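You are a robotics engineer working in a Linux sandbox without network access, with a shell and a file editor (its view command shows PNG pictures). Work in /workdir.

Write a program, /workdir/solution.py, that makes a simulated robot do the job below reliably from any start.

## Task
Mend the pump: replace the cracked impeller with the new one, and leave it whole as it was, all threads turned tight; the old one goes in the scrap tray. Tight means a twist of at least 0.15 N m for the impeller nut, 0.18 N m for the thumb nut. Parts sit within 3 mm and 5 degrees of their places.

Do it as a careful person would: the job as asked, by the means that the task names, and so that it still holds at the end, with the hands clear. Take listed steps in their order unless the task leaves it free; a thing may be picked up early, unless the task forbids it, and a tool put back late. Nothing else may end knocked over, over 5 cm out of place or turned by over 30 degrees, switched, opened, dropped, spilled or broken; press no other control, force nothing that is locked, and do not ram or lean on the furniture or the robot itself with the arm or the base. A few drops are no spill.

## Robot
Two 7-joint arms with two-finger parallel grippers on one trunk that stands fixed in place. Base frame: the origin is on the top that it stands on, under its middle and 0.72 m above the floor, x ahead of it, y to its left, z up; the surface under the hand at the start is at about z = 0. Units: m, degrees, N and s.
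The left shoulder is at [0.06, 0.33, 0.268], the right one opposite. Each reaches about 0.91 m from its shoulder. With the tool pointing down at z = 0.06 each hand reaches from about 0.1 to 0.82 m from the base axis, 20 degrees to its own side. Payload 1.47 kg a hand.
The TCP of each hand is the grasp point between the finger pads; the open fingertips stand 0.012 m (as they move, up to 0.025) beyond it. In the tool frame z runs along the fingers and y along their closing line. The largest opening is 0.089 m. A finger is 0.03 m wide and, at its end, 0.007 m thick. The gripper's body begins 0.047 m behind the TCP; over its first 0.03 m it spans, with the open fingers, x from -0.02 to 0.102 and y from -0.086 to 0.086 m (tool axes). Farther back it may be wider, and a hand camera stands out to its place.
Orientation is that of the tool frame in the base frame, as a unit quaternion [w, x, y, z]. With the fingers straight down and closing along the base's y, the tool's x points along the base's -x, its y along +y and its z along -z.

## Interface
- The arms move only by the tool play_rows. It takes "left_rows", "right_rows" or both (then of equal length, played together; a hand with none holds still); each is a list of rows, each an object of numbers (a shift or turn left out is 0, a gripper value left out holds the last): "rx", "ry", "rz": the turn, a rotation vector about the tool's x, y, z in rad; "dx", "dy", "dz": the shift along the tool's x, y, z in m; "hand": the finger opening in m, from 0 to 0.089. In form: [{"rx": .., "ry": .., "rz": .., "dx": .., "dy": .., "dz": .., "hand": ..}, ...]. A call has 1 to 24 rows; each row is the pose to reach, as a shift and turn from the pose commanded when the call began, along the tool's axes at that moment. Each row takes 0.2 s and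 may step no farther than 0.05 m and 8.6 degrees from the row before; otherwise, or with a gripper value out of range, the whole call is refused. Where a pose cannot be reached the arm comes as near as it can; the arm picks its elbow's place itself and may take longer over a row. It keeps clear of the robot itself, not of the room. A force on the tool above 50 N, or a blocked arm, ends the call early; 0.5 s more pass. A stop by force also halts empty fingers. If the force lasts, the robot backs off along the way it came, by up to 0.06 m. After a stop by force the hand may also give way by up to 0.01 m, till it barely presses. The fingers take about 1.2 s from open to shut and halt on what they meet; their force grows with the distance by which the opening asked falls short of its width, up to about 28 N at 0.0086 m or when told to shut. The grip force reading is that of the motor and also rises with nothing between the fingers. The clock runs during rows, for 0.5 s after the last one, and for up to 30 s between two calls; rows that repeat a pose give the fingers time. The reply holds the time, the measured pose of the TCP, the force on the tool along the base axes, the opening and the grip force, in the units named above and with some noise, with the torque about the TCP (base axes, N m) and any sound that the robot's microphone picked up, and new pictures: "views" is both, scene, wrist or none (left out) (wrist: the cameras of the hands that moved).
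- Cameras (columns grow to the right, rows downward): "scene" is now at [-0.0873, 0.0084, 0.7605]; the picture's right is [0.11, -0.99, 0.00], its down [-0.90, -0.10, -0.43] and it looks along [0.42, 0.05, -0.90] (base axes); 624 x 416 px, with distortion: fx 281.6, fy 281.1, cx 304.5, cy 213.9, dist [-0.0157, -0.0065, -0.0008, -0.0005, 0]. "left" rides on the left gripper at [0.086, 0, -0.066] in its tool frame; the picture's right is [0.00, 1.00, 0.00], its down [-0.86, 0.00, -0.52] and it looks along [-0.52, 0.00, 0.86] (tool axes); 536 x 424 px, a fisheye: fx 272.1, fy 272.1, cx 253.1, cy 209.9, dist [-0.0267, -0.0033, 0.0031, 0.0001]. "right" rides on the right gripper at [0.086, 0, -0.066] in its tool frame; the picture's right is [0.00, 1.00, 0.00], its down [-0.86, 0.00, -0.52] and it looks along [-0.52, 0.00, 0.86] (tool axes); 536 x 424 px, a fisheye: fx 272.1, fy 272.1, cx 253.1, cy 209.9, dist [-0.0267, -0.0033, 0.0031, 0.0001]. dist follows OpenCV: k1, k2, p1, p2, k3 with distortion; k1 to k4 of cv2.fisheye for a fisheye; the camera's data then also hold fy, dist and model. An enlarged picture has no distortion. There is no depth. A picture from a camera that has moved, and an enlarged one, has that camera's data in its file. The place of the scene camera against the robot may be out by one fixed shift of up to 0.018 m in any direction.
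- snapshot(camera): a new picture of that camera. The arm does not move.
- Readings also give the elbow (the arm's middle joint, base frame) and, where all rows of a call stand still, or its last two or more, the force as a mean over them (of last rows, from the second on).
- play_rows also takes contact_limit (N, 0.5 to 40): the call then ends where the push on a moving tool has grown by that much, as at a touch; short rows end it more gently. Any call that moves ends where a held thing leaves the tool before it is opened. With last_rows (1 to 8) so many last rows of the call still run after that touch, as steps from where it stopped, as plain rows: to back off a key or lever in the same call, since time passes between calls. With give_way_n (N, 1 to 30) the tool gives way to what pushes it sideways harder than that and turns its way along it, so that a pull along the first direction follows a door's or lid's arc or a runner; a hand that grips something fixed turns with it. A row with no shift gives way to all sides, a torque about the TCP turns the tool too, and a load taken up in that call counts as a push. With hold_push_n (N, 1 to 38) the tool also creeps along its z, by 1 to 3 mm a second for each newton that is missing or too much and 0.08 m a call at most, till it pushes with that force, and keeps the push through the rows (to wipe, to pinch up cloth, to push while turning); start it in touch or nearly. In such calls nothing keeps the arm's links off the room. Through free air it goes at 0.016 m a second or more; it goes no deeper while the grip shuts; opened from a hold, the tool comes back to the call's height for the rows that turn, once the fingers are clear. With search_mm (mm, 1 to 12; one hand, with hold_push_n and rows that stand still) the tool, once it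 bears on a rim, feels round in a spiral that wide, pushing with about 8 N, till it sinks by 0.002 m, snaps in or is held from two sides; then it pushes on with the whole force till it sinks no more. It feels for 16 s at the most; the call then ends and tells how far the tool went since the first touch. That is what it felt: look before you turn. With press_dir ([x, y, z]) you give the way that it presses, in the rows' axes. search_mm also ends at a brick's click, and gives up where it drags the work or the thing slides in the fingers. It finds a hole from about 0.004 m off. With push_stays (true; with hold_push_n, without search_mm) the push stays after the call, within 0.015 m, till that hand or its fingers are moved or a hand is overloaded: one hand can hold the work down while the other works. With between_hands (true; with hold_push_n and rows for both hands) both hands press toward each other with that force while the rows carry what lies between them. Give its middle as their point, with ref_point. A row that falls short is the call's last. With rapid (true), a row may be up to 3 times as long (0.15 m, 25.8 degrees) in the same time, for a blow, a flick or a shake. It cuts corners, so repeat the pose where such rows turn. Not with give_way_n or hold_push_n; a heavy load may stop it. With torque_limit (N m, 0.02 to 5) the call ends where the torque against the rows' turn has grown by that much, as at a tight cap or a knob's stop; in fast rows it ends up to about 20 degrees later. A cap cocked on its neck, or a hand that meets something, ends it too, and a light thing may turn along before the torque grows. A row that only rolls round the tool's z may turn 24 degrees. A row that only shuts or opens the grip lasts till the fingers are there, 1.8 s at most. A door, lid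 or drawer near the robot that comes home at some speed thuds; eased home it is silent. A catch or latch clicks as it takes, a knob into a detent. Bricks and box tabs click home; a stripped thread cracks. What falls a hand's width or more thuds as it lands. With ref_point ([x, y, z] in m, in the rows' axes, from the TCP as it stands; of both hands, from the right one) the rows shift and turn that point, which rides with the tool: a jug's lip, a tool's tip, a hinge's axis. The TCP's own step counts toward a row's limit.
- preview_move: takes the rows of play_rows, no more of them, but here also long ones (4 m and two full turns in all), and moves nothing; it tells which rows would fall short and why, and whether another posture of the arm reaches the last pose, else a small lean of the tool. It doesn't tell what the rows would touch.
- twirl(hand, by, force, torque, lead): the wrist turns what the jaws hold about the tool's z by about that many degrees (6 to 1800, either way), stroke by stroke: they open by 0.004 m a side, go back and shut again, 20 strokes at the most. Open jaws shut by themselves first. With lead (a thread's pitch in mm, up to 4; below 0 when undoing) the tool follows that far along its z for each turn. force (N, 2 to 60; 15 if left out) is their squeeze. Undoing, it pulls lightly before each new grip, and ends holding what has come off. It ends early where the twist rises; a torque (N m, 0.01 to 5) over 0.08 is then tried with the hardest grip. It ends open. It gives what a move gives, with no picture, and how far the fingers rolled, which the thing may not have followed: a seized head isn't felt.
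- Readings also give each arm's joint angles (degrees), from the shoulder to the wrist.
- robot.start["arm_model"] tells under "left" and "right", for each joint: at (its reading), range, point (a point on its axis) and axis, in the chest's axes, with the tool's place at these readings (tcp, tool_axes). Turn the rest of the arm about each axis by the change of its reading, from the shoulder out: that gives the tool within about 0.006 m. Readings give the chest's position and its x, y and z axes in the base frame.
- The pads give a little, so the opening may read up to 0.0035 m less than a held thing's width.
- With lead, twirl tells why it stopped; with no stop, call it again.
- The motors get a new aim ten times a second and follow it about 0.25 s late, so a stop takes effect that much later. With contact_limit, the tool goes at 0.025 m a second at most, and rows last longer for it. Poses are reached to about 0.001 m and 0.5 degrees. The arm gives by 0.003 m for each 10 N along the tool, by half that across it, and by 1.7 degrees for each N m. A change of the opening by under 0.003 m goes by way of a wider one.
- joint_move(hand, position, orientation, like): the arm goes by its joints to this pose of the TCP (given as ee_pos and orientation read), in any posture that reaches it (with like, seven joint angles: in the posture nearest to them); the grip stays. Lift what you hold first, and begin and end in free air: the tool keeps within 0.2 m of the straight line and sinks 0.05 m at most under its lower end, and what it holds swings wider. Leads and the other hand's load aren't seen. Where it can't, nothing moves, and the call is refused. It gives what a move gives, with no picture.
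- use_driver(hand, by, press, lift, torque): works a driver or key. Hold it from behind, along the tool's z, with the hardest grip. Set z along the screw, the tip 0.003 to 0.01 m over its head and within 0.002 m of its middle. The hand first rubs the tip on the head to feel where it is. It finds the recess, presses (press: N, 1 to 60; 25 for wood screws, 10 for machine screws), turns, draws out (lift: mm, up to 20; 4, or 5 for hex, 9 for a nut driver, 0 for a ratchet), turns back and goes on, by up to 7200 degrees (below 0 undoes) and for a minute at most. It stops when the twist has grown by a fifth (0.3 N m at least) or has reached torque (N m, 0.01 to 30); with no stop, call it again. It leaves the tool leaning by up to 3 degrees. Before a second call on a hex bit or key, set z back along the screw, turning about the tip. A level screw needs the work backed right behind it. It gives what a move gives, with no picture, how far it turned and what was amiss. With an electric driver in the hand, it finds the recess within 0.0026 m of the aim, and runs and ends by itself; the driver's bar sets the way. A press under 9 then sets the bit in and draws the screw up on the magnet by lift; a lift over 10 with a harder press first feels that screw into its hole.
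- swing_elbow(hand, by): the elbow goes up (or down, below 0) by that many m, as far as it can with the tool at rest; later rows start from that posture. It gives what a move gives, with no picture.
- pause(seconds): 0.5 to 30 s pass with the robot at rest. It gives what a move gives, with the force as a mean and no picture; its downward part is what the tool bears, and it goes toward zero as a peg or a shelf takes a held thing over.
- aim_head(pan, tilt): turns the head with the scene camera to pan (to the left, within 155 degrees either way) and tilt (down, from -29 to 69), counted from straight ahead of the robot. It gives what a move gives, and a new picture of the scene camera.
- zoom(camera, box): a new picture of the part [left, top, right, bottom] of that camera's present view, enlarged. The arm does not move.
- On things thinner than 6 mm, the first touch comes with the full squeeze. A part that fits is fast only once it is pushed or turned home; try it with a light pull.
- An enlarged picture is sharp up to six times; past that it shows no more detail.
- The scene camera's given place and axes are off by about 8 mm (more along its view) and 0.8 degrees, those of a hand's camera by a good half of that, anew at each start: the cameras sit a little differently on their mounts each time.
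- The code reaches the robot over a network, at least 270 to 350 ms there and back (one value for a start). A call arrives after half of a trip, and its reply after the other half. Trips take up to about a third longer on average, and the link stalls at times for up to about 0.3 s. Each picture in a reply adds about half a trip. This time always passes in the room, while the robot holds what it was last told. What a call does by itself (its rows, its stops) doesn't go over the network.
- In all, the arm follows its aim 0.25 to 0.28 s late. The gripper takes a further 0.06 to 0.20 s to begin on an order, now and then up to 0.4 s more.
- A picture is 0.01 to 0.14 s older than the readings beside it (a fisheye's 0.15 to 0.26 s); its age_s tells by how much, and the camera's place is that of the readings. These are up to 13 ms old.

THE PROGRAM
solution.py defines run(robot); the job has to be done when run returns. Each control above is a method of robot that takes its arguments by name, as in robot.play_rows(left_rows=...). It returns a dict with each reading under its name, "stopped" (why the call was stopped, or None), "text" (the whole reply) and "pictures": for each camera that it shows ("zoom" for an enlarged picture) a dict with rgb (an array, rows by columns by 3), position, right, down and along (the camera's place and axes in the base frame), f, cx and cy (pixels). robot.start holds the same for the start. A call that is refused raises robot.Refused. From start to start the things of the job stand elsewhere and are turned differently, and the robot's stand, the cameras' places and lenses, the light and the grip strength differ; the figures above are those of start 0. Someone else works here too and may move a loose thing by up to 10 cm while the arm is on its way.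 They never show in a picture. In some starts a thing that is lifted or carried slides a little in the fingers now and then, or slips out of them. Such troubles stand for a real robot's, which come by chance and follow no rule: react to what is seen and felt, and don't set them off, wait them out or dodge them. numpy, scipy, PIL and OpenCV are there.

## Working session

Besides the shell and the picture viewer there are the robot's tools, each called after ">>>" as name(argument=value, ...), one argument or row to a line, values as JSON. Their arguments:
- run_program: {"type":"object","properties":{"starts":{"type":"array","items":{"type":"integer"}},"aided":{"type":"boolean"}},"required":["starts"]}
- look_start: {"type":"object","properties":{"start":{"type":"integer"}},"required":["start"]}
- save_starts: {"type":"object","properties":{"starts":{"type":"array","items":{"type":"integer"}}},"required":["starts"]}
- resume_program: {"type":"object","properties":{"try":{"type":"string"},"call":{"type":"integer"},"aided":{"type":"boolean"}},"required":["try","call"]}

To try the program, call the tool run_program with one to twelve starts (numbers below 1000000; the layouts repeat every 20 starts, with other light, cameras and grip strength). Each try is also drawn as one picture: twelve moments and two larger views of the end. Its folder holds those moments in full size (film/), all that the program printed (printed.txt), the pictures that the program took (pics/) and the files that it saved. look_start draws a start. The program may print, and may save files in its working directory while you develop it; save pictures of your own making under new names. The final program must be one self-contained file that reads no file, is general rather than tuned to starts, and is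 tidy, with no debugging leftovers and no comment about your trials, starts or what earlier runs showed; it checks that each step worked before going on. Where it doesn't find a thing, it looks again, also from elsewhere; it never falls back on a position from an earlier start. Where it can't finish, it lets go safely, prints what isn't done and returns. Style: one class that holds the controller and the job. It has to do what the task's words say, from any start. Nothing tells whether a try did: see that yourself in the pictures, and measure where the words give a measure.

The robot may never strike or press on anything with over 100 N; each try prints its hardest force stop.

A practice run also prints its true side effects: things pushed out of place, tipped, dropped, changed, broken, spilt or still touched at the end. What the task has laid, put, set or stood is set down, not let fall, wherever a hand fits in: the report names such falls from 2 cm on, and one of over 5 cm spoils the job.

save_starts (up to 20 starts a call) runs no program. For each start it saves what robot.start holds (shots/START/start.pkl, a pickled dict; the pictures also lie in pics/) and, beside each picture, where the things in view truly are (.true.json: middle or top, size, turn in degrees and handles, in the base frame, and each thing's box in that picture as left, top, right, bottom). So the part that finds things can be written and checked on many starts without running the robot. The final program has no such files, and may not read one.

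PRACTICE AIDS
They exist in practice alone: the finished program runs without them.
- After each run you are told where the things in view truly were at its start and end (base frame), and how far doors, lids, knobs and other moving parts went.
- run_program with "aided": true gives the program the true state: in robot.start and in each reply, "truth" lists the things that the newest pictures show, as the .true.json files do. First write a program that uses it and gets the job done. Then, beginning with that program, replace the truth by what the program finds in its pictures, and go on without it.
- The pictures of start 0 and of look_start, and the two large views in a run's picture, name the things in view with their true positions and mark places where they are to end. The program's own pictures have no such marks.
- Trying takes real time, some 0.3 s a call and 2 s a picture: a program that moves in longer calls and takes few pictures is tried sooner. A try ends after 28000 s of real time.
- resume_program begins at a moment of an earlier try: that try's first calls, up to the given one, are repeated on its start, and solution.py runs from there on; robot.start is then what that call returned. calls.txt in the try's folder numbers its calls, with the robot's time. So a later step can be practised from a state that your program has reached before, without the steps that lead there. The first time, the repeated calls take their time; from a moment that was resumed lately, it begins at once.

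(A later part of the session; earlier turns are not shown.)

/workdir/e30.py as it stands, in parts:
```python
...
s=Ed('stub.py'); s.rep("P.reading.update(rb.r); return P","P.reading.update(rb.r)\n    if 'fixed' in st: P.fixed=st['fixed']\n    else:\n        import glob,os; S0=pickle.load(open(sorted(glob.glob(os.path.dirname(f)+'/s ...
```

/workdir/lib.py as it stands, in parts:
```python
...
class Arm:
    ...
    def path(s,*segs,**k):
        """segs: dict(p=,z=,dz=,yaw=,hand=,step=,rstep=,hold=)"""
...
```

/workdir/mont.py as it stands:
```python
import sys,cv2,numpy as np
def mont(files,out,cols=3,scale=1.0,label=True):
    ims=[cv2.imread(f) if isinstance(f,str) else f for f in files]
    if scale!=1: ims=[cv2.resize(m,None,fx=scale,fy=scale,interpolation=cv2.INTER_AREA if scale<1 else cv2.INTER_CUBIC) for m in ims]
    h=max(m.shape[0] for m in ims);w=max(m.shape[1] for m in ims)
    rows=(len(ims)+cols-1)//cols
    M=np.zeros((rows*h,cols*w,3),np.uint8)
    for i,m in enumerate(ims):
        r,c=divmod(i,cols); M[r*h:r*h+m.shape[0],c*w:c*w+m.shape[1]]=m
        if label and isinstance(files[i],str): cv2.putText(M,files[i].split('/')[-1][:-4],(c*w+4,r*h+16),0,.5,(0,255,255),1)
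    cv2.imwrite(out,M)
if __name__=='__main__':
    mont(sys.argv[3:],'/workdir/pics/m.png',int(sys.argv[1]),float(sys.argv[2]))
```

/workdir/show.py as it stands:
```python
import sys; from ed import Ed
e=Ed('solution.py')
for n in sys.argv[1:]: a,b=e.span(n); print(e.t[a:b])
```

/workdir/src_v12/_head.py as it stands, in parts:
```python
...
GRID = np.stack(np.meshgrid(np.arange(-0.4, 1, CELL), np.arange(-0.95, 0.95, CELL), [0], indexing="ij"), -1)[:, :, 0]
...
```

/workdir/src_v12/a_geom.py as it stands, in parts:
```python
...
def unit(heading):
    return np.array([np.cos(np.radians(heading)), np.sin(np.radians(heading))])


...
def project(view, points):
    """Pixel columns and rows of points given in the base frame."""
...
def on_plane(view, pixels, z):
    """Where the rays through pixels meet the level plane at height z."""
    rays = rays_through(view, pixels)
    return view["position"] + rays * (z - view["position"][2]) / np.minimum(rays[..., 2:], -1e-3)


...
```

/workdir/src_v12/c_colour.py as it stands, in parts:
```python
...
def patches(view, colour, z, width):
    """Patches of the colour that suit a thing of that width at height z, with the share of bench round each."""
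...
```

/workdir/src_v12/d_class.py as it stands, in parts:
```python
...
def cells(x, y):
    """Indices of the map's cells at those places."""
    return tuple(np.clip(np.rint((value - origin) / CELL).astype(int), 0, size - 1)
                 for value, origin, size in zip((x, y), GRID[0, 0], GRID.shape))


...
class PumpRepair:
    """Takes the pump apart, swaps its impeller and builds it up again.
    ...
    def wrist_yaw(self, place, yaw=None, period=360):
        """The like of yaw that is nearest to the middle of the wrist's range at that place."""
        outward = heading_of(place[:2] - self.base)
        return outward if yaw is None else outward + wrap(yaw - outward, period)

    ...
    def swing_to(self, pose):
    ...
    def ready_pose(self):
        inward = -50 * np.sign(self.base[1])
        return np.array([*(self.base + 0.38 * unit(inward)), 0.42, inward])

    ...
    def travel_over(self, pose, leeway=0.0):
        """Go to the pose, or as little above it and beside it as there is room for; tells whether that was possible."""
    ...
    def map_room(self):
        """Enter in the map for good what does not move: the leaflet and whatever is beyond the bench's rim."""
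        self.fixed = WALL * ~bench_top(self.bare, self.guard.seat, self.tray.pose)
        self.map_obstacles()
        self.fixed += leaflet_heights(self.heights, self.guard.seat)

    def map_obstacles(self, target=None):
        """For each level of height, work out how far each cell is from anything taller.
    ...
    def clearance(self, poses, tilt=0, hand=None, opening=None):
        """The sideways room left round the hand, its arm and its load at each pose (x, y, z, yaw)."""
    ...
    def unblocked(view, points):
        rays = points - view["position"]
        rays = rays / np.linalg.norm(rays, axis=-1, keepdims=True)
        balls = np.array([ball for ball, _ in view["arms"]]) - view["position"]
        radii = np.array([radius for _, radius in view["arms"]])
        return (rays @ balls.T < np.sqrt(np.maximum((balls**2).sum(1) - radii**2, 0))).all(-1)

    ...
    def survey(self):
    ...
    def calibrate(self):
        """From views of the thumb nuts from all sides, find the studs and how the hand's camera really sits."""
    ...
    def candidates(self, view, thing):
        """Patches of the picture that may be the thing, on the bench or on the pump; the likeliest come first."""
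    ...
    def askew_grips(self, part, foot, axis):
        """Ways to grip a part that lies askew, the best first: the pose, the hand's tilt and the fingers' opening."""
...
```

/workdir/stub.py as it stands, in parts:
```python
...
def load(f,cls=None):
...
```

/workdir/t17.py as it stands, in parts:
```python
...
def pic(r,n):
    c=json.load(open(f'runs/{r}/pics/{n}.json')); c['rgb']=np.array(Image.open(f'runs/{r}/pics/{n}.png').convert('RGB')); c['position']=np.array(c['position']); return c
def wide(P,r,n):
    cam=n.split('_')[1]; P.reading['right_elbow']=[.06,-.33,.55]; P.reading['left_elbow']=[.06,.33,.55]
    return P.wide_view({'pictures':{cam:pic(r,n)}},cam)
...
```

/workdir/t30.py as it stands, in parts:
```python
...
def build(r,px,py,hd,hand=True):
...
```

View /workdir/pics/m.png

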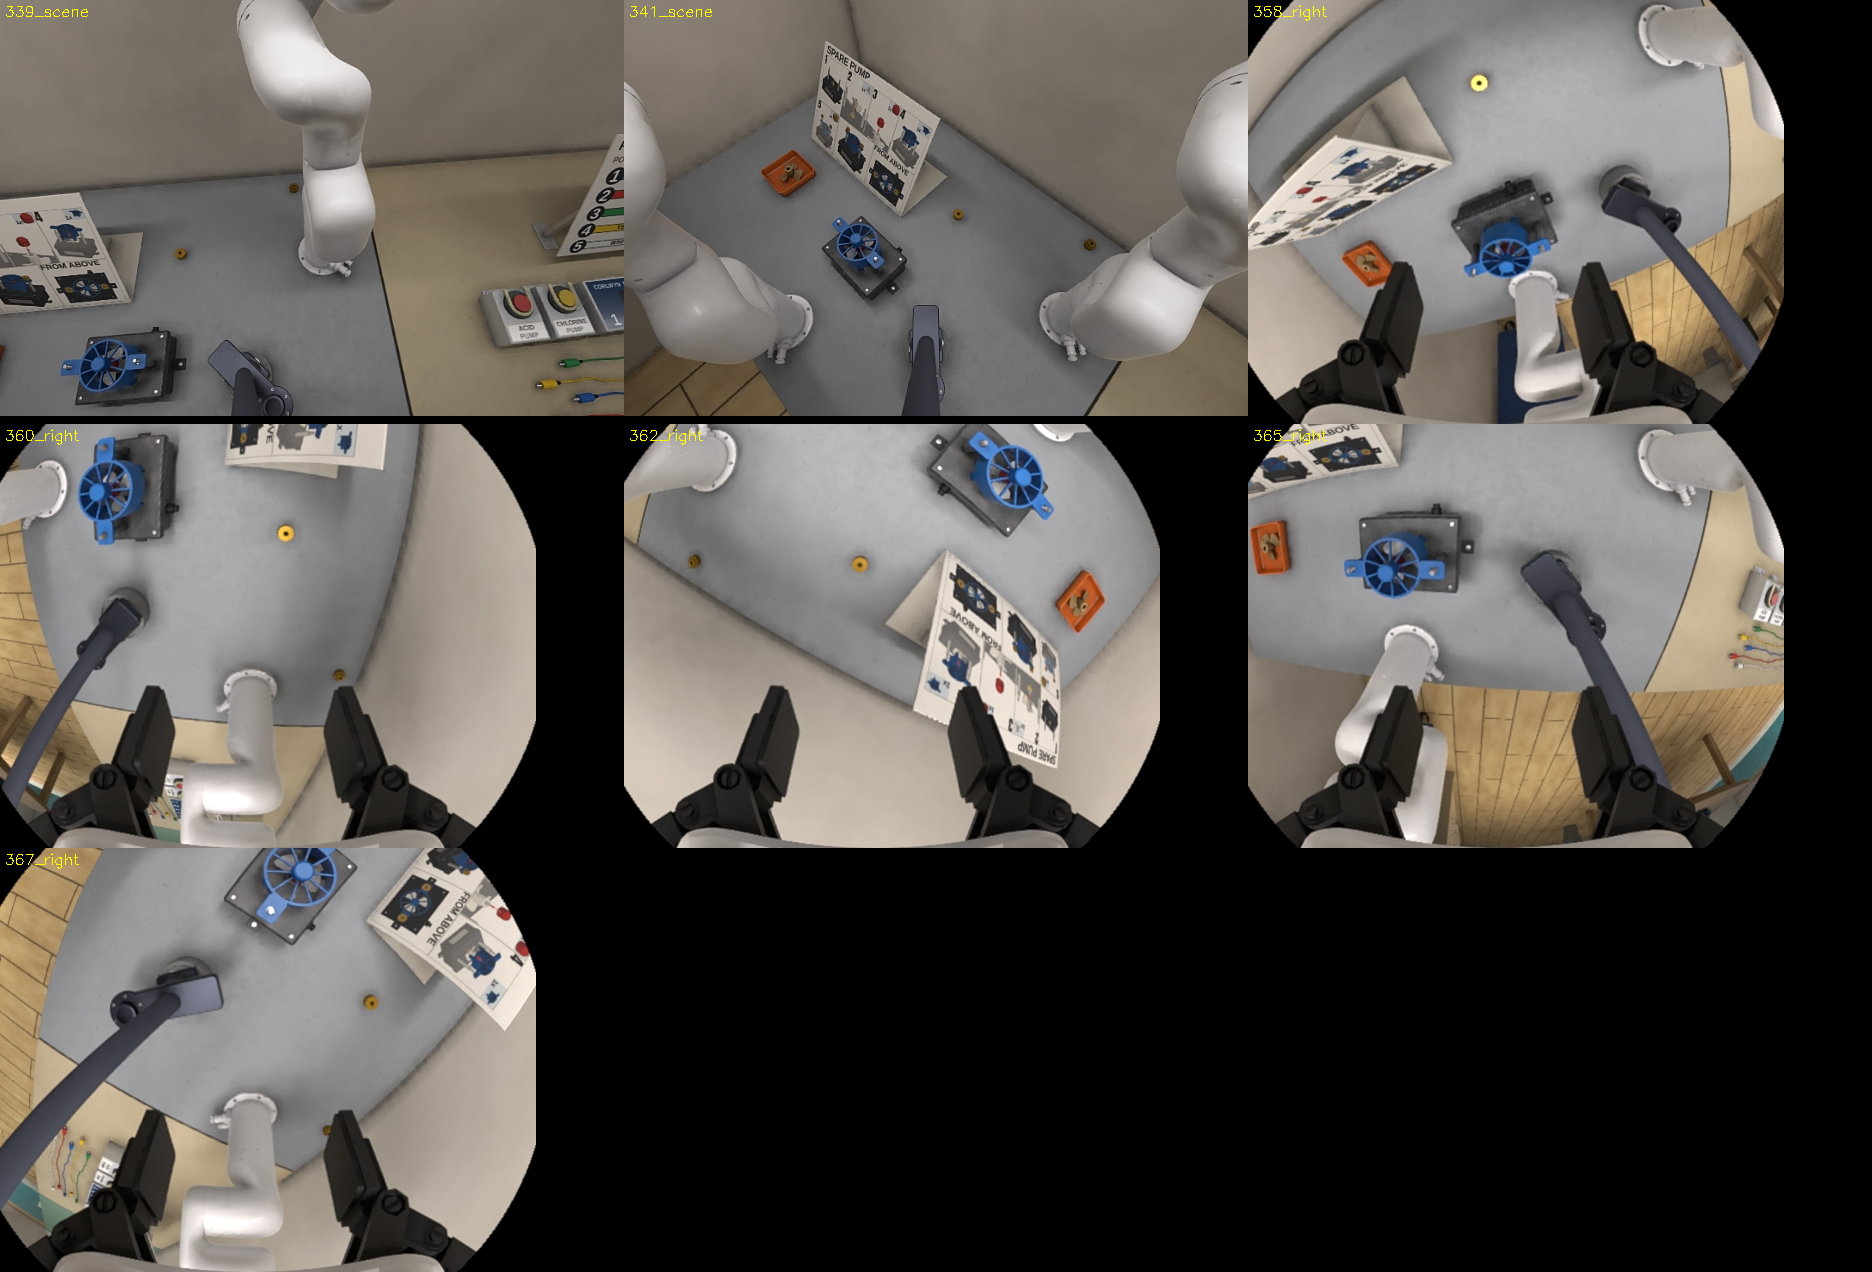

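```bash
cd /workdir; cat stub.py | head -30; cat > t40.py <<'EOF'
from t30 import *
r='036_start808'
P=build(r,.205,.148,-135)
n=P.thumb_nuts[0]; n.where='lost'; P.tray.where='bench'; P.tray.pose=np.array([.484,.407,0,0])
P.map_room()
for k in ('339_scene','341_scene','360_right','362_right'):
    v=wide(P,r,k)
    print(k,[(p.place.round(3).tolist(),round(float(p.on_bench),2),P.fixed[S.cells(*p.place[:2])],bool(P.unblocked(v,p.place))) for p in S.patches(v,'brass',.011,.031) if p.place[1]<-.3 and p.place[0]>0])
    px=S.project(v,np.array([.248,-.434,.01])).astype(int); print(px, np.median(v['tone'][px[1]-2:px[1]+3,px[0]-2:px[0]+3].reshape(-1,3),0))
d=(S.GRID[...,:2]-[.205,.148])@S.unit(-45)
print('mapped rim',d[P.fixed<9].max(),'nut',(np.array([.248,-.434])-[.205,.148])@S.unit(-45))
v=wide(P,r,'339_scene')
for px in ([150,186],[290,172],[293,188]): print(px,(S.on_plane(v,np.array(px,float),0 if px[1]!=188 else .01)[:2]-[.205,.148])@S.unit(-45))
EOF
python3 t40.py; python3 show.py patches coloured
```

```text
import pickle, numpy as np, cv2, time, sys
import solution as S
from scipy.spatial.transform import Rotation as R
class Stub:
    class Refused(Exception): pass
    def __init__(s):
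        s.start=pickle.load(open('shots/0/start.pkl','rb')); s.r=dict(s.start); s.r['text']=''; s.floor=.027; s.w=.025
    def set(s,h,p,A): s.r[h+'_ee_pos']=list(p); s.r[h+'_orientation']=list(np.roll(R.from_matrix(A).as_quat(),1))
    def joint_move(s,hand,position,orientation,like): s.r[hand+'_ee_pos']=position; s.r[hand+'_orientation']=orientation; s.r['stopped']=None; return dict(s.r)
    def pause(s,**k): return dict(s.r,stopped=None)
    def preview_move(s,**k): return dict(text='every row is in reach',stopped=None)
    def play_rows(s,left_rows=None,right_rows=None,**k):
        h='left' if left_rows else 'right'; rows=left_rows or right_rows; assert len(rows)<=24,len(rows)
        p=np.array(s.r[h+'_ee_pos']); A=R.from_quat(np.roll(s.r[h+'_orientation'],-1)).as_matrix(); s.r['stopped']=None
        for r in rows:
            if 'hand' in r: assert 0<=r['hand']<=.089; s.r[h+'_finger_gap']=max(r['hand'],s.w)
        r=rows[-1]; q=p+A@[r.get(x,0) for x in('dx','dy','dz')]
        if q[2]<s.floor and 'contact_limit' in k: q[2]=s.floor; s.r['stopped']='touch'
        if k.get('torque_limit',0)>.2: s.r['stopped']='torque measured'
        s.set(h,q,A@R.from_rotvec([r.get(x,0) for x in('rx','ry','rz')]).as_matrix()); return dict(s.r)
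def load(f,cls=None):
    rb=Stub(); P=(cls or S.Dev)(rb); st=pickle.load(open(f,'rb'))
    for k in ('hand','worker','helper','raised','aim','yaw','mounts','bare'): setattr(P,k,st[k])
    for a,b in zip(P.things,st['things']): a.where,a.pose,a.seat=b.where,b.pose,b.seat; a.turn=getattr(b,'turn',0); a.stroke=getattr(b,'stroke',None)
    P.hand=P.hand or P.worker; rb.set(P.hand,P.aim,S.tool_frame(P.yaw)); P.reading.update(rb.r)
    if 'fixed' in st: P.fixed=st['fixed']
    else:
        import glob,os; S0=pickle.load(open(sorted(glob.glob(os.path.dirname(f)+'/state*'))[2],'rb')); b=P.bare; P.bare=S0['bare']; W=[t.where for t in P.things]
        for t in P.things[:5]: t.where='lost'
        P.map_room(); P.bare=b
339_scene [([0.228, -0.413, 0.011], 1.0, np.float64(0.0), False)]
[293 179] [-0.206  0.    -0.004]
341_scene [([0.227, -0.419, 0.011], 1.0, np.float64(0.0), False)]
[469 237] [-0.207  0.005 -0.014]
360_right [([0.246, -0.424, 0.011], 0.97, np.float64(0.0), True)]
[341 252] [-0.964  0.301 -1.068]
362_right [([0.242, -0.439, 0.011], 1.0, np.float64(0.0), True)]
[ 72 138] [-1.063  0.307 -1.066]
mapped rim 0.47588286373854666 nut 0.44194173824159216
[150, 186] 0.4611697405474361
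[290, 172] 0.4753323308411461
[293, 188] 0.41169409355403097
def patches(view, colour, z, width):
    """Patches of the colour that suit a thing of that width at height z, with the share of bench round each."""
    tone = view["tone"]
    core = coloured(tone, colour)
    masks = [core]
    if colour == "white":
        # Only its lit faces are brighter than the bench; the others are merely a little warmer.
        warmth = over_surround(cv2.GaussianBlur(tone[..., 1] - tone[..., 2], (0, 0), 1), 0.25)
        light = tone[..., 0]
        shaded = core & (warmth > 0.045) & (light > -0.6)
        core = core & (over_surround(light, 1.5) > 0.17) & (light > np.where(warmth > 0.03, -0.08, 0.32))
        masks = [core | shaded, core]
    bench = coloured(tone, "bench")
    found = []
    for mask in masks:
        mask = cv2.morphologyEx(mask.astype(np.uint8), cv2.MORPH_CLOSE, disc(2))
        for contour in cv2.findContours(mask, cv2.RETR_EXTERNAL, cv2.CHAIN_APPROX_NONE)[0]:
            rim = cv2.convexHull(on_plane(view, contour, z)[..., :2].astype(np.float32))
            place = np.array([*centroid(rim), z])
            if (0.4 < cv2.contourArea(rim) / (np.pi / 4 * width**2) < 2.6
                    and all(apart(place, other.place) > width / 3 for other in found)):
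                patch = cv2.drawContours(np.zeros_like(mask), [contour], 0, 1, -1)
                surround = cv2.dilate(patch, disc(9)) > cv2.dilate(patch, disc(4))
                if core[patch > 0].mean() > 0.25 and not (colour == "white" and paper_or_fringe(tone, patch)):
                    found.append(SimpleNamespace(view=view, contour=contour[:, 0], pixel=centroid(contour),
                                                 place=place, on_bench=bench[surround].mean()))
    return found

def coloured(tone, colour):
    """Which pixels have the colour; their tones are counted from those of the bench."""
    light, red, blue = np.moveaxis(tone, -1, 0)
    if colour == "bench":
        return (np.abs(blue - red) < 0.065) & (np.abs(blue + red) < 0.05) & (light > -0.9) & (light < 0.35)
    if colour == "white":
        return (np.abs(red - 0.03) < 0.11) & (np.abs(blue + 0.04) < 0.12)
    if colour == "blue":
        return (red < -0.2) & (blue > 0.22)
    if colour == "brass":
        return (blue < np.where(light > 0.3, -0.25, -0.48)) & (red > -0.12) & (red < 0.42)
    if colour == "red":
        return (red > 0.55) & (blue > -0.45)
    if colour == "tan":
        return (np.abs(red - 0.22) < 0.13) & (np.abs(blue + 0.38) < 0.18)
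    return (red > 0.47) & (blue < -0.25)
```

```bash
cd /workdir; python3 mont.py 3 1 runs/036_start808/pics/{344,346,350,354,356}_right.png; for k in 344 346 350 354 356; do python3 -c "
import json;c=json.load(open('runs/036_start808/pics/${k}_right.json'));print($k,c['position'],c['along'])"; done; python3 show.py fit_solid meeting_point
```

```text
344 [0.2023, -0.0877, 0.1762] [0.5199, 0.0403, -0.8533]
346 [0.2669, 0.0231, 0.1769] [0.2164, -0.4703, -0.8556]
350 [0.3927, -0.0, 0.3063] [-0.3682, -0.3639, -0.8556]
354 [0.4142, -0.1258, 0.1763] [-0.4667, 0.224, -0.8555]
356 [0.3031, -0.1896, 0.1762] [0.0494, 0.5155, -0.8554]
def fit_solid(seen, shape, floors, slack):
    """How a part lies, from its coloured patch in several views; within slack of a floor, it rests on that.

    Returns the middle of its foot, its axes, and how well that fits.
    """
    centre = np.array([0, 0, SHAPES[shape]["height"] / 2])
    pieces = [piece / 1000 - centre for piece in solid(shape)]
    views = [patch.view for patch in seen]
    place = meeting_point(views, [patch.pixel for patch in seen])
    scales = [40 / np.ptp(patch.contour, axis=0).max() for patch in seen]

    def drawn(polygons, middle, scale):
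        canvas = np.zeros((64, 64), np.uint8)
        for polygon in polygons:
            corners = np.rint(16 * ((polygon - middle) * scale + 32)).astype(np.int32)
            cv2.fillPoly(canvas, [corners], 255, cv2.LINE_AA, 4)
        return canvas

    masks = [drawn([patch.contour], patch.pixel, scale) for patch, scale in zip(seen, scales)]

    def compare(angles):
        axes = Rotation.from_euler("ZYZ", angles, degrees=True).as_matrix()
        overlaps, pixels = [], []
        for patch, scale, mask in zip(seen, scales, masks):
            hulls = [cv2.convexHull(project(patch.view, piece @ axes.T + place).astype(np.float32)) for piece in pieces]
            rough = drawn(hulls, patch.pixel, scale)
            shift = (centroid(rough) - 32) / scale
            model = drawn(hulls, patch.pixel + shift, scale * np.sqrt(mask.sum() / (rough.sum() + 1)).clip(0.88, 1.05))
            overlaps.append(np.minimum(model, mask).sum() / np.maximum(model, mask).sum())
            pixels.append(project(patch.view, place) - shift)
        middle = meeting_point(views, pixels)
        hovering = min(middle[2] + (np.vstack(pieces) @ axes[2]).min() - np.array(floors), key=abs)
        middle[2] -= hovering * (abs(hovering) < slack)
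        unlikely = 0.05 * min((hovering / slack)**2, 1) + 0.02 * min(abs(wrap(angles[1], 90)) / 20, 1)
        return middle - axes @ centre, axes, np.mean(overlaps) - unlikely, overlaps

    def misfit(angles):
        return -compare(angles)[2]

    starts = [min(itertools.product(range(0, 360, 20), [lean], range(0, SHAPES[shape]["period"], 20)), key=misfit)
              for lean in np.linspace(0, 180, 9)]
    fits = [minimize(misfit, start, method="Nelder-Mead",
                     options=dict(initial_simplex=start + 10 * np.eye(4, 3), xatol=0.5, maxfev=80)) for start in starts]
    foot, axes, score, overlaps = compare(min(fits, key=lambda fit: fit.fun).x)
    unhidden = [patch for patch, overlap in zip(seen, overlaps) if overlap > min(*overlaps, 0.84)]
    return fit_solid(unhidden, shape, floors, slack) if 2 <= len(unhidden) < len(seen) else (foot, axes, score)

def meeting_point(views, pixels):
    """The point nearest to the rays through one pixel of each view."""
    across = [np.eye(3) - np.outer(ray, ray) / (ray @ ray) for ray in map(rays_through, views, pixels)]
    return np.linalg.solve(sum(across), sum(matrix @ view["position"] for matrix, view in zip(across, views)))
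```

View /workdir/pics/m.png

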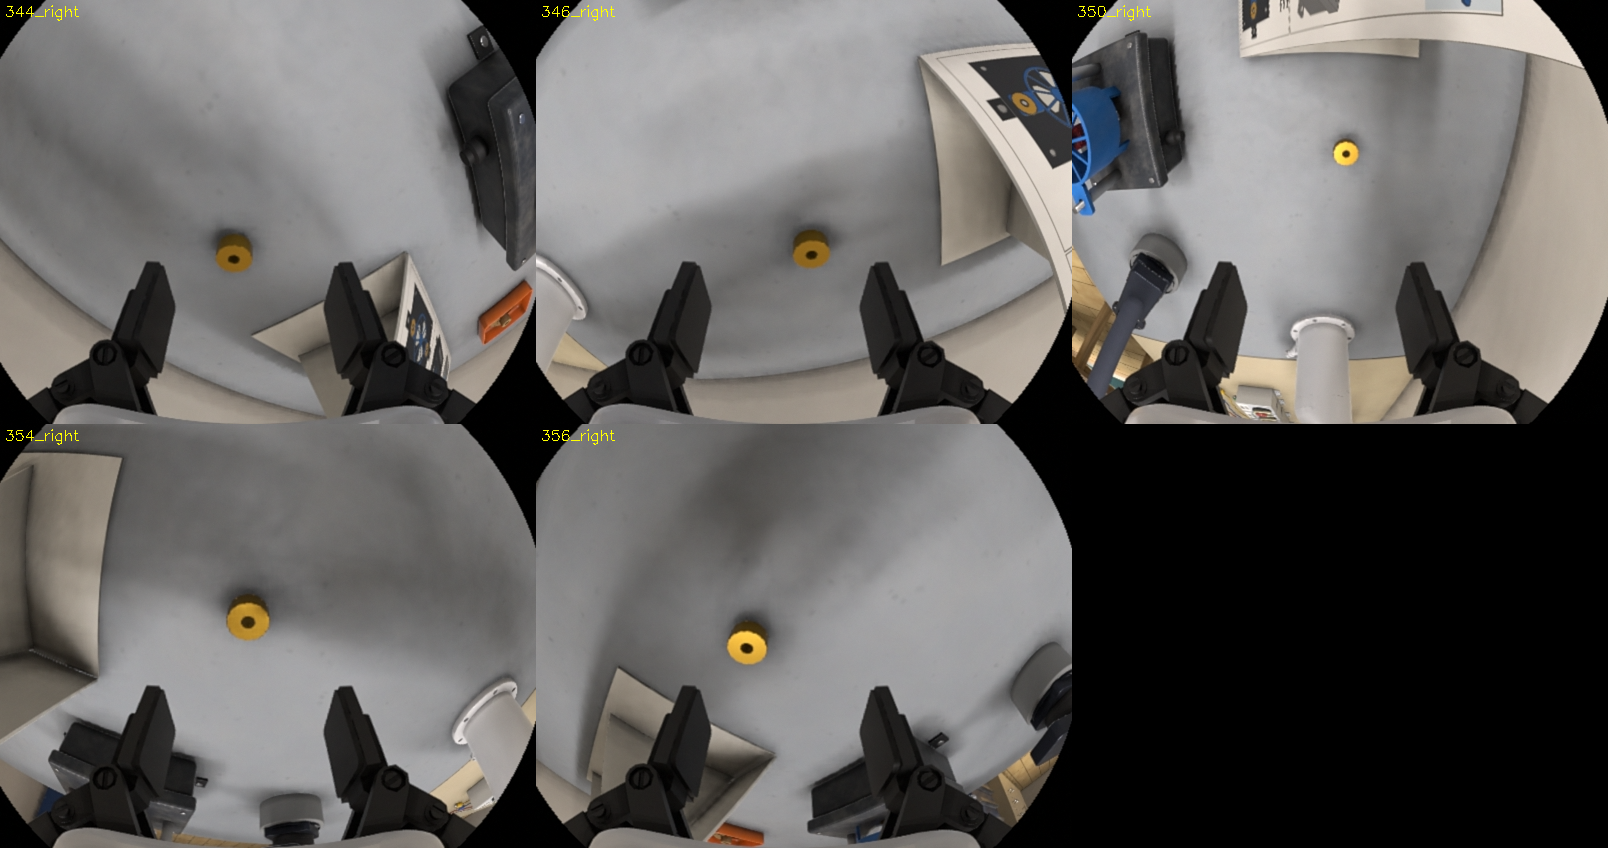

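```bash
cd /workdir; cat >> t40.py <<'EOF'
P.hand='right'; g=P.ready_pose(); P.swing_to(g); P.robot.r['right_finger_gap']=.07; P.reading['right_finger_gap']=.07; P.map_obstacles()
place=np.array([.246,-.424,.011])
for turn in (-140,-70,0,70,140):
    yaw=P.wrist_yaw(place)+turn; vp=[*(place[:2]+.025*S.unit(yaw)),.1,yaw]
    t=time.time(); ok=P.travel_over(vp,leeway=.06); print(turn,ok,P.aim,P.yaw,round(time.time()-t,2),P.clearance(np.array(vp)))
P.map_obstacles(n)
for g in P.askew_grips(n,np.array([.248,-.434,.019]),np.array([0,0,-1.])): print(g,P.clearance(g[0],g[1],opening=g[2]))
for k in ('360_right','362_right','367_right'):
    v=wide(P,r,k); print(k,[p.place for p in P.candidates(v,n)])
cv2.imwrite('pics/m.png',cv2.resize(img(P),None,fx=2,fy=2,interpolation=0))
EOF
python3 t40.py | tail -n +13
```

```text
-140 False [ 0.304 -0.039  0.42 ] 50.0 0.08 [-0.015]
-70 False [ 0.304 -0.039  0.42 ] 50.0 0.08 [-0.037]
0 False [ 0.304 -0.039  0.42 ] 50.0 0.09 [-0.044]
70 False [ 0.304 -0.039  0.42 ] 50.0 0.08 [-0.026]
140 True [ 0.269 -0.367  0.11 ] 113.18904569965132 0.36 [0.005]
(array([ 0.25 , -0.426,  0.031, 76.049]), -28, 0.045) [-0.019]
(array([ 0.247, -0.43 ,  0.028, 97.049]), 0, 0.045) [-0.023]
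(array([ 0.249, -0.432,  0.03 , 55.049]), -15, 0.045) [-0.026]
(array([  0.247,  -0.43 ,   0.028, -82.951]), 0, 0.045) [-0.025]
(array([   0.252,   -0.432,    0.028, -157.951]), 0, 0.045) [-0.026]
(array([   0.245,   -0.437,    0.028, -139.951]), 0, 0.045) [-0.026]
(array([ 0.244, -0.436,  0.028, 22.049]), 0, 0.045) [-0.026]
(array([ 0.244, -0.436,  0.028, 28.049]), 0, 0.045) [-0.026]
360_right [array([ 0.339, -0.085,  0.011]), array([ 0.246, -0.423,  0.011])]
362_right [array([ 0.337, -0.094,  0.011]), array([0.477, 0.4  , 0.02 ]), array([ 0.242, -0.439,  0.011])]
367_right [array([ 0.338, -0.087,  0.011]), array([ 0.239, -0.423,  0.011])]
```

View /workdir/pics/m.png

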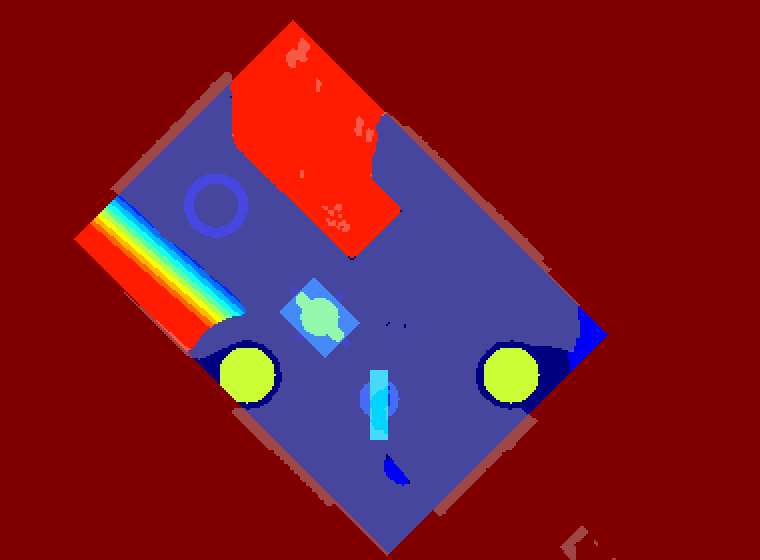

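```bash
cd /workdir; cat t15.py; for n in 031 032 033 034 035; do python3 t15.py $n; done 2>&1 | cut -c1-190
```

```text
# slip events: where the hand was, where the part was next seen
import re,glob,sys
for d in sorted(sum([glob.glob('runs/%s_*'%a) for a in sys.argv[1:]],[])):
    L=open(d+'/log.txt').read().split('\n'); lifts=sum('back_off<take' in l or ('lift<back_off' in l and i and ('grasp<pick_up' in L[i-1] or 'draw_out' in L[i-1] or 'on_thread' in L[i-1])) for i,l in enumerate(L)); print(d[5:],'lifts',lifts)
    for i,l in enumerate(L):
        if l.startswith('Trouble') and 'no longer' in l:
            P=[(m.group(1),m.group(2),m.group(3)) for m in (re.search(r'^\[\d+\] (\d+) (\S+) .*?[lr] \[([^\]]*)\] yaw',x) for x in L[max(i-4,0):i]) if m and 'feel' not in m.group(2)]
            nx=next((x for x in L[i:i+80] if 'LIE' in x),''); m=re.search(r'foot \[(.*?)\] lean (\d+)',nx)
            f=lambda s:','.join('%d'%float(v) for v in s.split())
            print('    ',l.split("'")[1][:24].ljust(24),' -> '.join(f(p[2]) for p in P[-2:]),P[-1][1][:9],'| lands',m and f(m.group(1)),m and m.group(2))
031_start506 lifts 5
031_start507 lifts 5
031_start521 lifts 12
     take off the near thumb  159,-49,167 -> 159,-49,119 joint_mov | lands 113,-38,13 90
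     take off the far thumb n 319,209,116 -> 319,210,42 move<lift | lands 343,269,19 180
031_start522 lifts 5
031_start523 lifts 5
031_start524 lifts 5
031_start528 lifts 5
031_start533 lifts 11
     fit the guard            359,89,94 -> 360,90,184 move<lift | lands 490,-9,87 180
     fit the far thumb nut    340,190,27 -> 340,191,118 move<lift | lands 338,177,14 91
031_start534 lifts 5
031_start535 lifts 5
031_start536 lifts 5
031_start539 lifts 5
     fit the guard            358,-10,94 -> 358,-9,184 move<lift | lands 349,-21,0 0
     fit the guard            348,-21,93 -> 348,-22,184 move<lift | lands 359,-20,0 0
032_start600 lifts 5
032_start601 lifts 11
     take off the near thumb  159,-50,166 -> 160,-49,125 joint_mov | lands 140,-79,13 90
     take off the far thumb n 320,209,166 -> 319,209,116 joint_mov | lands 291,266,19 179
     take off the far thumb n 380,-169,98 -> 379,-170,97 move<lay_ | lands 400,-190,19 179
     take off the far thumb n 373,-131,161 -> 373,-131,161 joint_mov | lands 361,-106,13 91
     fit the impeller nut     238,-49,168 -> 211,42,195 joint_mov | lands 223,-4,0 1
032_start602 lifts 7
     take off the far thumb n 359,158,187 -> 399,149,118 joint_mov | lands 361,-23,0 0
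     fit the near thumb nut   179,-49,117 -> 179,-48,117 joint_mov | lands 82,7,0 0
032_start603 lifts 5
032_start604 lifts 7
     put the cracked impeller 240,182,153 -> 241,182,225 move<lift | lands 240,182,80 0
     put the cracked impeller 240,183,153 -> 241,181,224 move<lift | lands 240,182,80 0
032_start605 lifts 5
     take off the guard       340,-150,183 -> 340,-150,111 move<lift | lands 327,-137,0 0
032_start606 lifts 5
032_start607 lifts 5
032_start608 lifts 5
032_start609 lifts 5
032_start610 lifts 5
     take off the impeller nu 380,69,117 -> 380,70,118 move<lift | lands 353,51,0 0
032_start611 lifts 5
033_start612 lifts 5
033_start613 lifts 5
033_start614 lifts 8
     take off the near thumb  220,-109,117 -> 219,-110,51 move<lift | lands 170,-65,19 179
     take off the near thumb  193,-103,160 -> 248,-80,133 joint_mov | lands 295,-147,14 91
033_start615 lifts 5
033_start616 lifts 11
     fit the near thumb nut   179,-47,118 -> 179,-47,167 joint_mov | lands 174,-51,0 0
     fit the near thumb nut   173,-52,116 -> 173,-51,161 joint_mov | lands 171,-49,14 91
     fit the near thumb nut   171,-62,116 -> 171,-59,159 joint_mov | lands 125,-51,19 179
033_start617 lifts 5
033_start618 lifts 5
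033_start619 lifts 8
     fit the near thumb nut   341,71,117 -> 342,72,117 joint_mov | lands 287,27,19 179
     fit the far thumb nut    379,150,247 -> 325,205,245 joint_mov | lands 360,172,0 0
033_start633 lifts 9
     take off the far thumb n 339,190,116 -> 340,190,117 move<lift | lands 340,194,0 0
     fit the guard            361,90,182 -> 361,90,254 joint_mov | lands 331,161,72 120
     fit the guard            421,39,91 -> 421,39,90 move<lift | lands 456,-38,45 90
033_start635 lifts 5
033_start637 lifts 5
033_start639 lifts 5
034_start700 lifts 6
034_start702 lifts 5
034_start704 lifts 6
     fit the far thumb nut    321,30,118 -> 322,31,119 joint_mov | lands 323,33,5 43
034_start706 lifts 5
034_start707 lifts 5
034_start708 lifts 6
     take off the guard       205,149,197 -> 205,149,196 move<lift | lands 205,147,73 0
     fit the guard            300,-188,93 -> 300,-188,182 move<lift | lands 302,-201,0 1
034_start710 lifts 6
034_start713 lifts 5
034_start714 lifts 5
034_start715 lifts 5
     put the cracked impeller 159,70,134 -> 160,69,107 move<lift | lands 158,70,0 0
034_start717 lifts 5
034_start718 lifts 5
035_start701 lifts 8
035_start703 lifts 8
035_start705 lifts 8
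035_start709 lifts 10
     fit the near thumb nut   199,8,167 -> 200,47,182 joint_mov | lands 304,-75,0 0
035_start711 lifts 8
035_start712 lifts 13
     again far thumb nut      359,-30,117 -> 360,-29,32 move<lift | lands 389,-1,19 179
035_start716 lifts 8
035_start719 lifts 9
035_start727 lifts 8
035_start728 lifts 8
035_start730 lifts 11
     fit the near thumb nut   320,11,167 -> 320,11,167 joint_mov | lands 345,29,19 179
035_start735 lifts 8
```

```bash
cd /workdir; cut -c1-220 src/_res.py | head -30; echo ----; cat src/_dev.py | cut -c1-240; cat build.sh; sed -n 218,303p src/d_class.py
```

```text
def run(robot):
    import base64, zlib
    out = sys.stdout; sys.stdout = open('log.txt', 'w', buffering=1)
    try:
        P = Dev(robot); P.__dict__.update(pickle.loads(zlib.decompress(base64.b64decode('eNrt3H+Q3HV9x/HvN7k7AsSQonViy2DGKh5TpVKnM4LgpoYmypEAwXaQQWEvt8n3yOXu2NtrEiRKxwZMuzSMfAH5UakDWkRKC6SUOqDhhwrUoZYKbXDkxzijw5CZDtNSUaH
        robot.start['pictures'] = robot.snapshot(camera='right')['pictures']; P.hand = 'right'; P.raised = {'left'}; P.note_stop()
        P.attempt('fit new', P.install, (P.new,))
    except Exception: print(traceback.format_exc())
    finally: sys.stdout = out
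----


# ---- DEV ----
import sys, pickle, time, traceback
np.set_printoptions(precision=1, suppress=True, linewidth=200)
FITS = []; CAP = 2600
_fit = fit_outline
def fit_outline(view, shape, guess, *a, **k):
    pose, share = _fit(view, shape, guess, *a, **k)
    v = {x: y for x, y in view.items() if x != 'rgb'}; v['jpg'] = cv2.imencode('.jpg', view['rgb'], [1, 97])[1]
    FITS.append((v, shape, np.array(guess), a, k, pose, share))
    print('   FIT', len(FITS) - 1, shape, 'at', pose[:3] * 1000, 'd', (pose[:3] - guess[:3]) * 1000, pose[3:], 'q %.2f' % share)
    return pose, share
_solid = fit_solid
LIES = []
def fit_solid(seen, shape, *a):
    foot, axes, q = _solid(seen, shape, *a)
    if sys._getframe(1).f_code.co_name == 'fit_solid': return foot, axes, q
    LIES.append((shape, [(dict({x: y for x, y in p.view.items() if x not in ('rgb', 'tone')}, jpg=cv2.imencode('.jpg', p.view['rgb'], [1, 97])[1]), p.contour) for p in seen], foot, axes, q, Dev.truth.copy()))
    print('   LIE', len(LIES) - 1, shape, len(seen), 'foot', foot * 1000, 'lean %.0f head %.0f q %.2f' % (np.degrees(np.arccos(axes[2, 2].clip(-1, 1))), heading_of(axes[:, 2]), q), sorted([(t['centre'], t.get('tilt')) for n, t in Dev.truth.
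    return foot, axes, q
class Dev(PumpRepair):
    truth = {}
    n = 0
    def command(self, name, **k):
        try: r = super().command(name, **k)
        except LookupError as e: print('   REFUSED', name, k, e); raise
        self.n += 1
        if self.reading['time_s'] > CAP: raise ValueError('time cap')
        if r.get('truth'): Dev.truth = {'%d %s' % (i, t['name']): t for i, t in enumerate(r['truth'])}
        rows = [v for a, v in k.items() if a.endswith('_rows')]
        kk = {a: v for a, v in k.items() if not a.endswith('_rows') and a not in ('orientation', 'like', 'box', 'hand', 'position', 'camera', 'seconds')}
        if rows: kk['rows'] = '%d g%s %s' % (len(rows[0]), rows[0][0].get('hand'), np.array([rows[0][-1].get(x, 0) * s for x, s in (('dx', 1000), ('dy', 1000), ('dz', 1000), ('rz', -57.3), ('ry', 57.3))])[:5 if rows[0][-1].get('ry') else 4]
        extra = [l for l in r['text'].split('\n') if not l.startswith(('time_s', 'left_', 'right_', 'chest', 'head pan')) and 'joints allow' not in l and 'picture' not in l]
        h = self.hand; R = self.reading
        st = '' if not h or name in ('zoom', 'snapshot', 'preview_move') else '%s %s yaw %.0f F %s Tz %s gap %.1f' % (h[0], self.tcp * 1000, heading_of(self.tool_axes()[:, 0]), R[h + '_ft_force'], R[h + '_ft_torque'][2], self.gap * 1000)
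        if name == "joint_move" or (self.tilt or rows and rows[0][-1].get("ry")) and st: st += " q %s" % np.array(R[k.get("hand", h) + "_joint angles"]).astype(int)
        print('[%d] %.0f' % (self.n, R['time_s']), '<'.join(f.name for f in traceback.extract_stack()[-2:-5:-1]), kk or '', st, r['stopped'] or '', [x for x in extra if x != r['stopped']] or '')
        if name == 'zoom' and self.held: print('   TRUE in hand', [(t['name'], (t['centre'] - self.tcp) * 1000, t.get('tilt')) for t in r.get('truth', []) if np.linalg.norm(t.get('centre', 9) - self.tcp) < .06])
        return r
    def attempt(self, label, step, args):
        state = {k: v for k, v in self.__dict__.items() if k not in ('robot', 'views', 'room', 'reading')}
        pickle.dump(state, open('state_%03d.pkl' % self.n, 'wb'))
        print('STEP', label, 'call', self.n)
        ok = super().attempt(label, step, args)
        if self.levels is not None and 'take off the cr' in label or 'find the new' in label or not ok:
            h = sum((r == 0) * 1. for r in self.room) if self.room is not None else self.bare * 1.
            cv2.imwrite('map_%03d.png' % self.n, cv2.applyColorMap((h / h.max() * 255).astype(np.uint8)[::-1, ::-1], 2))
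        return ok
def run(robot):
    out = sys.stdout; sys.stdout = open('log.txt', 'w', buffering=1); t = time.process_time()
    try: Dev(robot).run()
    except Exception: print(traceback.format_exc())
    finally:
        pickle.dump(FITS, open('fits.pkl', 'wb')); pickle.dump(LIES, open('lies.pkl', 'wb')); print('cwd', __import__('os').getcwd(), file=open('cwd.txt', 'w')); sys.stdout = out
        L = open('log.txt').read().split('\n'); print('\n'.join([L[-2][:60] or L[-3]]), 'troubles', sum(l.startswith('Trouble') for l in L))
cd /workdir; { cat src/_head.py; for f in a_geom b_outline c_colour d_class; do echo; echo; cat src/$f.py; done; [ "$1" = final ] || cat src/_dev.py; } > solution.py; python3 -c "import solution" && python3 -m pyflakes solution.py 2>/dev/null; wc -l solution.py
    def tool_axes(self):
        return Rotation.from_quat(np.roll(self.reading[self.hand + "_orientation"], -1)).as_matrix()

    def command(self, name, **arguments):
        try:
            reply = getattr(self.robot, name)(**arguments)
        except self.robot.Refused as refusal:
            raise LookupError(f"{name} was refused: {refusal}") from refusal
        self.reading.update(reply)
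        return reply

    def note_stop(self):
        """After a move that ended early, take the measured pose for the commanded one."""
        x, y, _ = self.tool_axes().T
        self.aim, self.yaw = self.tcp, self.wrist_yaw(self.tcp, heading_of(y) + 90)
        if self.tilt:
            self.tilt = np.degrees(np.arcsin(x[2]))

    def check_hold(self, stopped):
        part = self.held
        if part and "left the tool" in (stopped or ""):
            self.feel()
        if part and self.gap < SHUT:
            part.where, part.pose = "lost", np.array([*self.tcp[:2], 0, self.yaw + part.turn])
            raise RuntimeError(f"the {part.name} is no longer between the fingers")

    def feel(self):
        """The mean force on the hand at rest."""
        self.command("pause", seconds=0.5)
        return self.force

    # Small moves

    def move(self, shift=(0, 0, 0), turn=0, tilt=0, grip=None, pace=0.02, turn_pace=22, about=None, **limits):
        """Set the fingers, then shift the tool (base axes) and tilt it or turn it, about itself or about a place.

        Tells whether a limit ended the move.
        """
        rows = [] if grip is None else [{"hand": grip}]
        lever = np.zeros(3) if about is None else np.array([*(about - self.tcp[:2]), 0])
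        count = int(np.ceil(max(np.linalg.norm(shift) / pace, abs(turn) / turn_pace, abs(tilt) / 6)))
        way = np.zeros(3)
        for share in np.linspace(0, 1, count + 1)[1:]:
            way = share * np.asarray(shift) + lever - turned([0, 0, share * turn]) @ lever
            row = [*(way @ tool_frame(self.yaw, self.tilt)), *(share * np.radians([tilt, -turn]))]
            rows.append(dict(zip(("dx", "dy", "dz", "ry", "rz"), map(float, row))))
        if not rows:
            return False
        reply = self.command("play_rows", **{self.hand + "_rows": rows}, **limits)
        self.aim, self.yaw, self.tilt = self.aim + way, self.yaw + turn, self.tilt + tilt
        stopped = reply["stopped"] or ("the arm fell short of its aim" if "out of reach" in reply["text"] else None)
        if stopped and "contact_limit" in limits and "measured" not in stopped and not np.any([*way[:2], tilt]):
            self.aim[2] = self.tcp[2]
        elif stopped:
            self.note_stop()
        self.check_hold(stopped)
        if stopped and (not limits or not reply["stopped"] or "blocked" in stopped):
            raise RuntimeError(stopped)
        return bool(stopped)

    def lift(self, rise, **options):
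        return self.move((0, 0, rise), **options)

    def lower(self, z, limit=5, pace=0.005):
        """Go down to z or to a touch; tells whether something was touched."""
        return self.lift(z - self.aim[2], pace=max(pace, abs(z - self.aim[2]) / 22), contact_limit=limit)

    def centre(self, place):
        """Bring the TCP over the place by its readings."""
        for _ in range(3):
            miss = place - self.tcp[:2]
            if np.linalg.norm(miss) < 0.0008:
                break
            self.move([*(0.6 * miss), 0])

    def back_off(self, least=0):
        """Let go of what is still on the pump, rise clear of whatever is under the hand, and point the tool down."""
        if self.hand is None or self.hand in self.raised:
            return
        self.map_obstacles()
        z = max(self.aim[2] + least, 0.16 if self.tilt else 0)
        pose = straightened(np.array([*self.aim[:2], z - 0.012, self.yaw]), self.tilt)
        z = self.free_height(pose, 0) + 0.012
        self.lift(round(z - self.aim[2], 4), grip=OPEN if not self.held and self.gap < 0.037 else None, pace=0.018)
        self.move([*(pose[:2] - self.aim[:2]), 0], tilt=-self.tilt)
```

```bash
cd /workdir; cat > t41.py <<'EOF'
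# rebuild the state of a final-build run by replaying its pictures
from t17 import *
import os
class Replay(Stub):
    def __init__(s,r):
        super().__init__(); s.run=r
        s.names=sorted((os.path.basename(f)[:-4] for f in glob.glob('runs/%s/pics/*.png'%r) if '/000_' not in f),key=lambda n:int(n.split('_')[0]))
        s.r['right_elbow']=[.09,-.29,.56]; s.r['left_elbow']=[.09,.29,.56]
    def nxt(s,cam):
        n=s.names.pop(0); assert n.endswith(cam),(n,cam); return dict(s.r,pictures={cam:pic(s.run,n)},stopped=None)
    def aim_head(s,**k): return s.nxt('scene')
    def snapshot(s,camera): return s.nxt(camera)
    def zoom(s,**k): return s.nxt('zoom')
if __name__=='__main__':
    P=S.PumpRepair(Replay('036_start808')); P.survey(); P.calibrate(); print(P.mounts,[n.seat for n in P.thumb_nuts],P.tray.pose,P.new.pose)
    P.new.where='pump'; P.map_obstacles(); P.new.pose=P.new.seat.copy(); P.old.where='bench'; P.old.pose=np.array([.49,.403,.004,10]); P.tray.pose=np.array([.484,.407,0,0])
    a,b=P.thumb_nuts; b.where='bench'; b.pose=np.array([.339,-.089,0,0]); a.where='lost'; a.pose=np.array([.2,0,0,0]); a.turn=b.turn=0
    for n in (a,b): y=P.wrist_yaw(n.seat); n.stroke=[y-150,y+150]
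    pickle.dump({k:v for k,v in P.__dict__.items() if k not in ('robot','views','room','reading','heights','levels','elbow_room')},open('s808.pkl','wb'))
EOF
python3 t41.py; python3 mont.py 3 1 runs/036_start808/pics/{315_zoom,326_right,329_right}.png;  for k in 315_zoom 326_right; do python3 -c "
import json;c=json.load(open('runs/036_start808/pics/${k}.json'));print(c['position'],c['along'])"; done
```

```text
{'right': array([ 1.455, -3.745,  3.878, -0.377,  0.185,  0.232])} [array([ 0.16 ,  0.105,  0.14 , 44.669]), array([ 0.25 ,  0.193,  0.14 , 44.669])] [0.485 0.4   0.    0.   ] [ 0.175 -0.04   0.     0.   ]
[0.288, 0.0566, 0.1767] [-0.0538, -0.5145, -0.8558]
[0.2873, 0.0564, 0.2339] [-0.0483, -0.5143, -0.8562]
```

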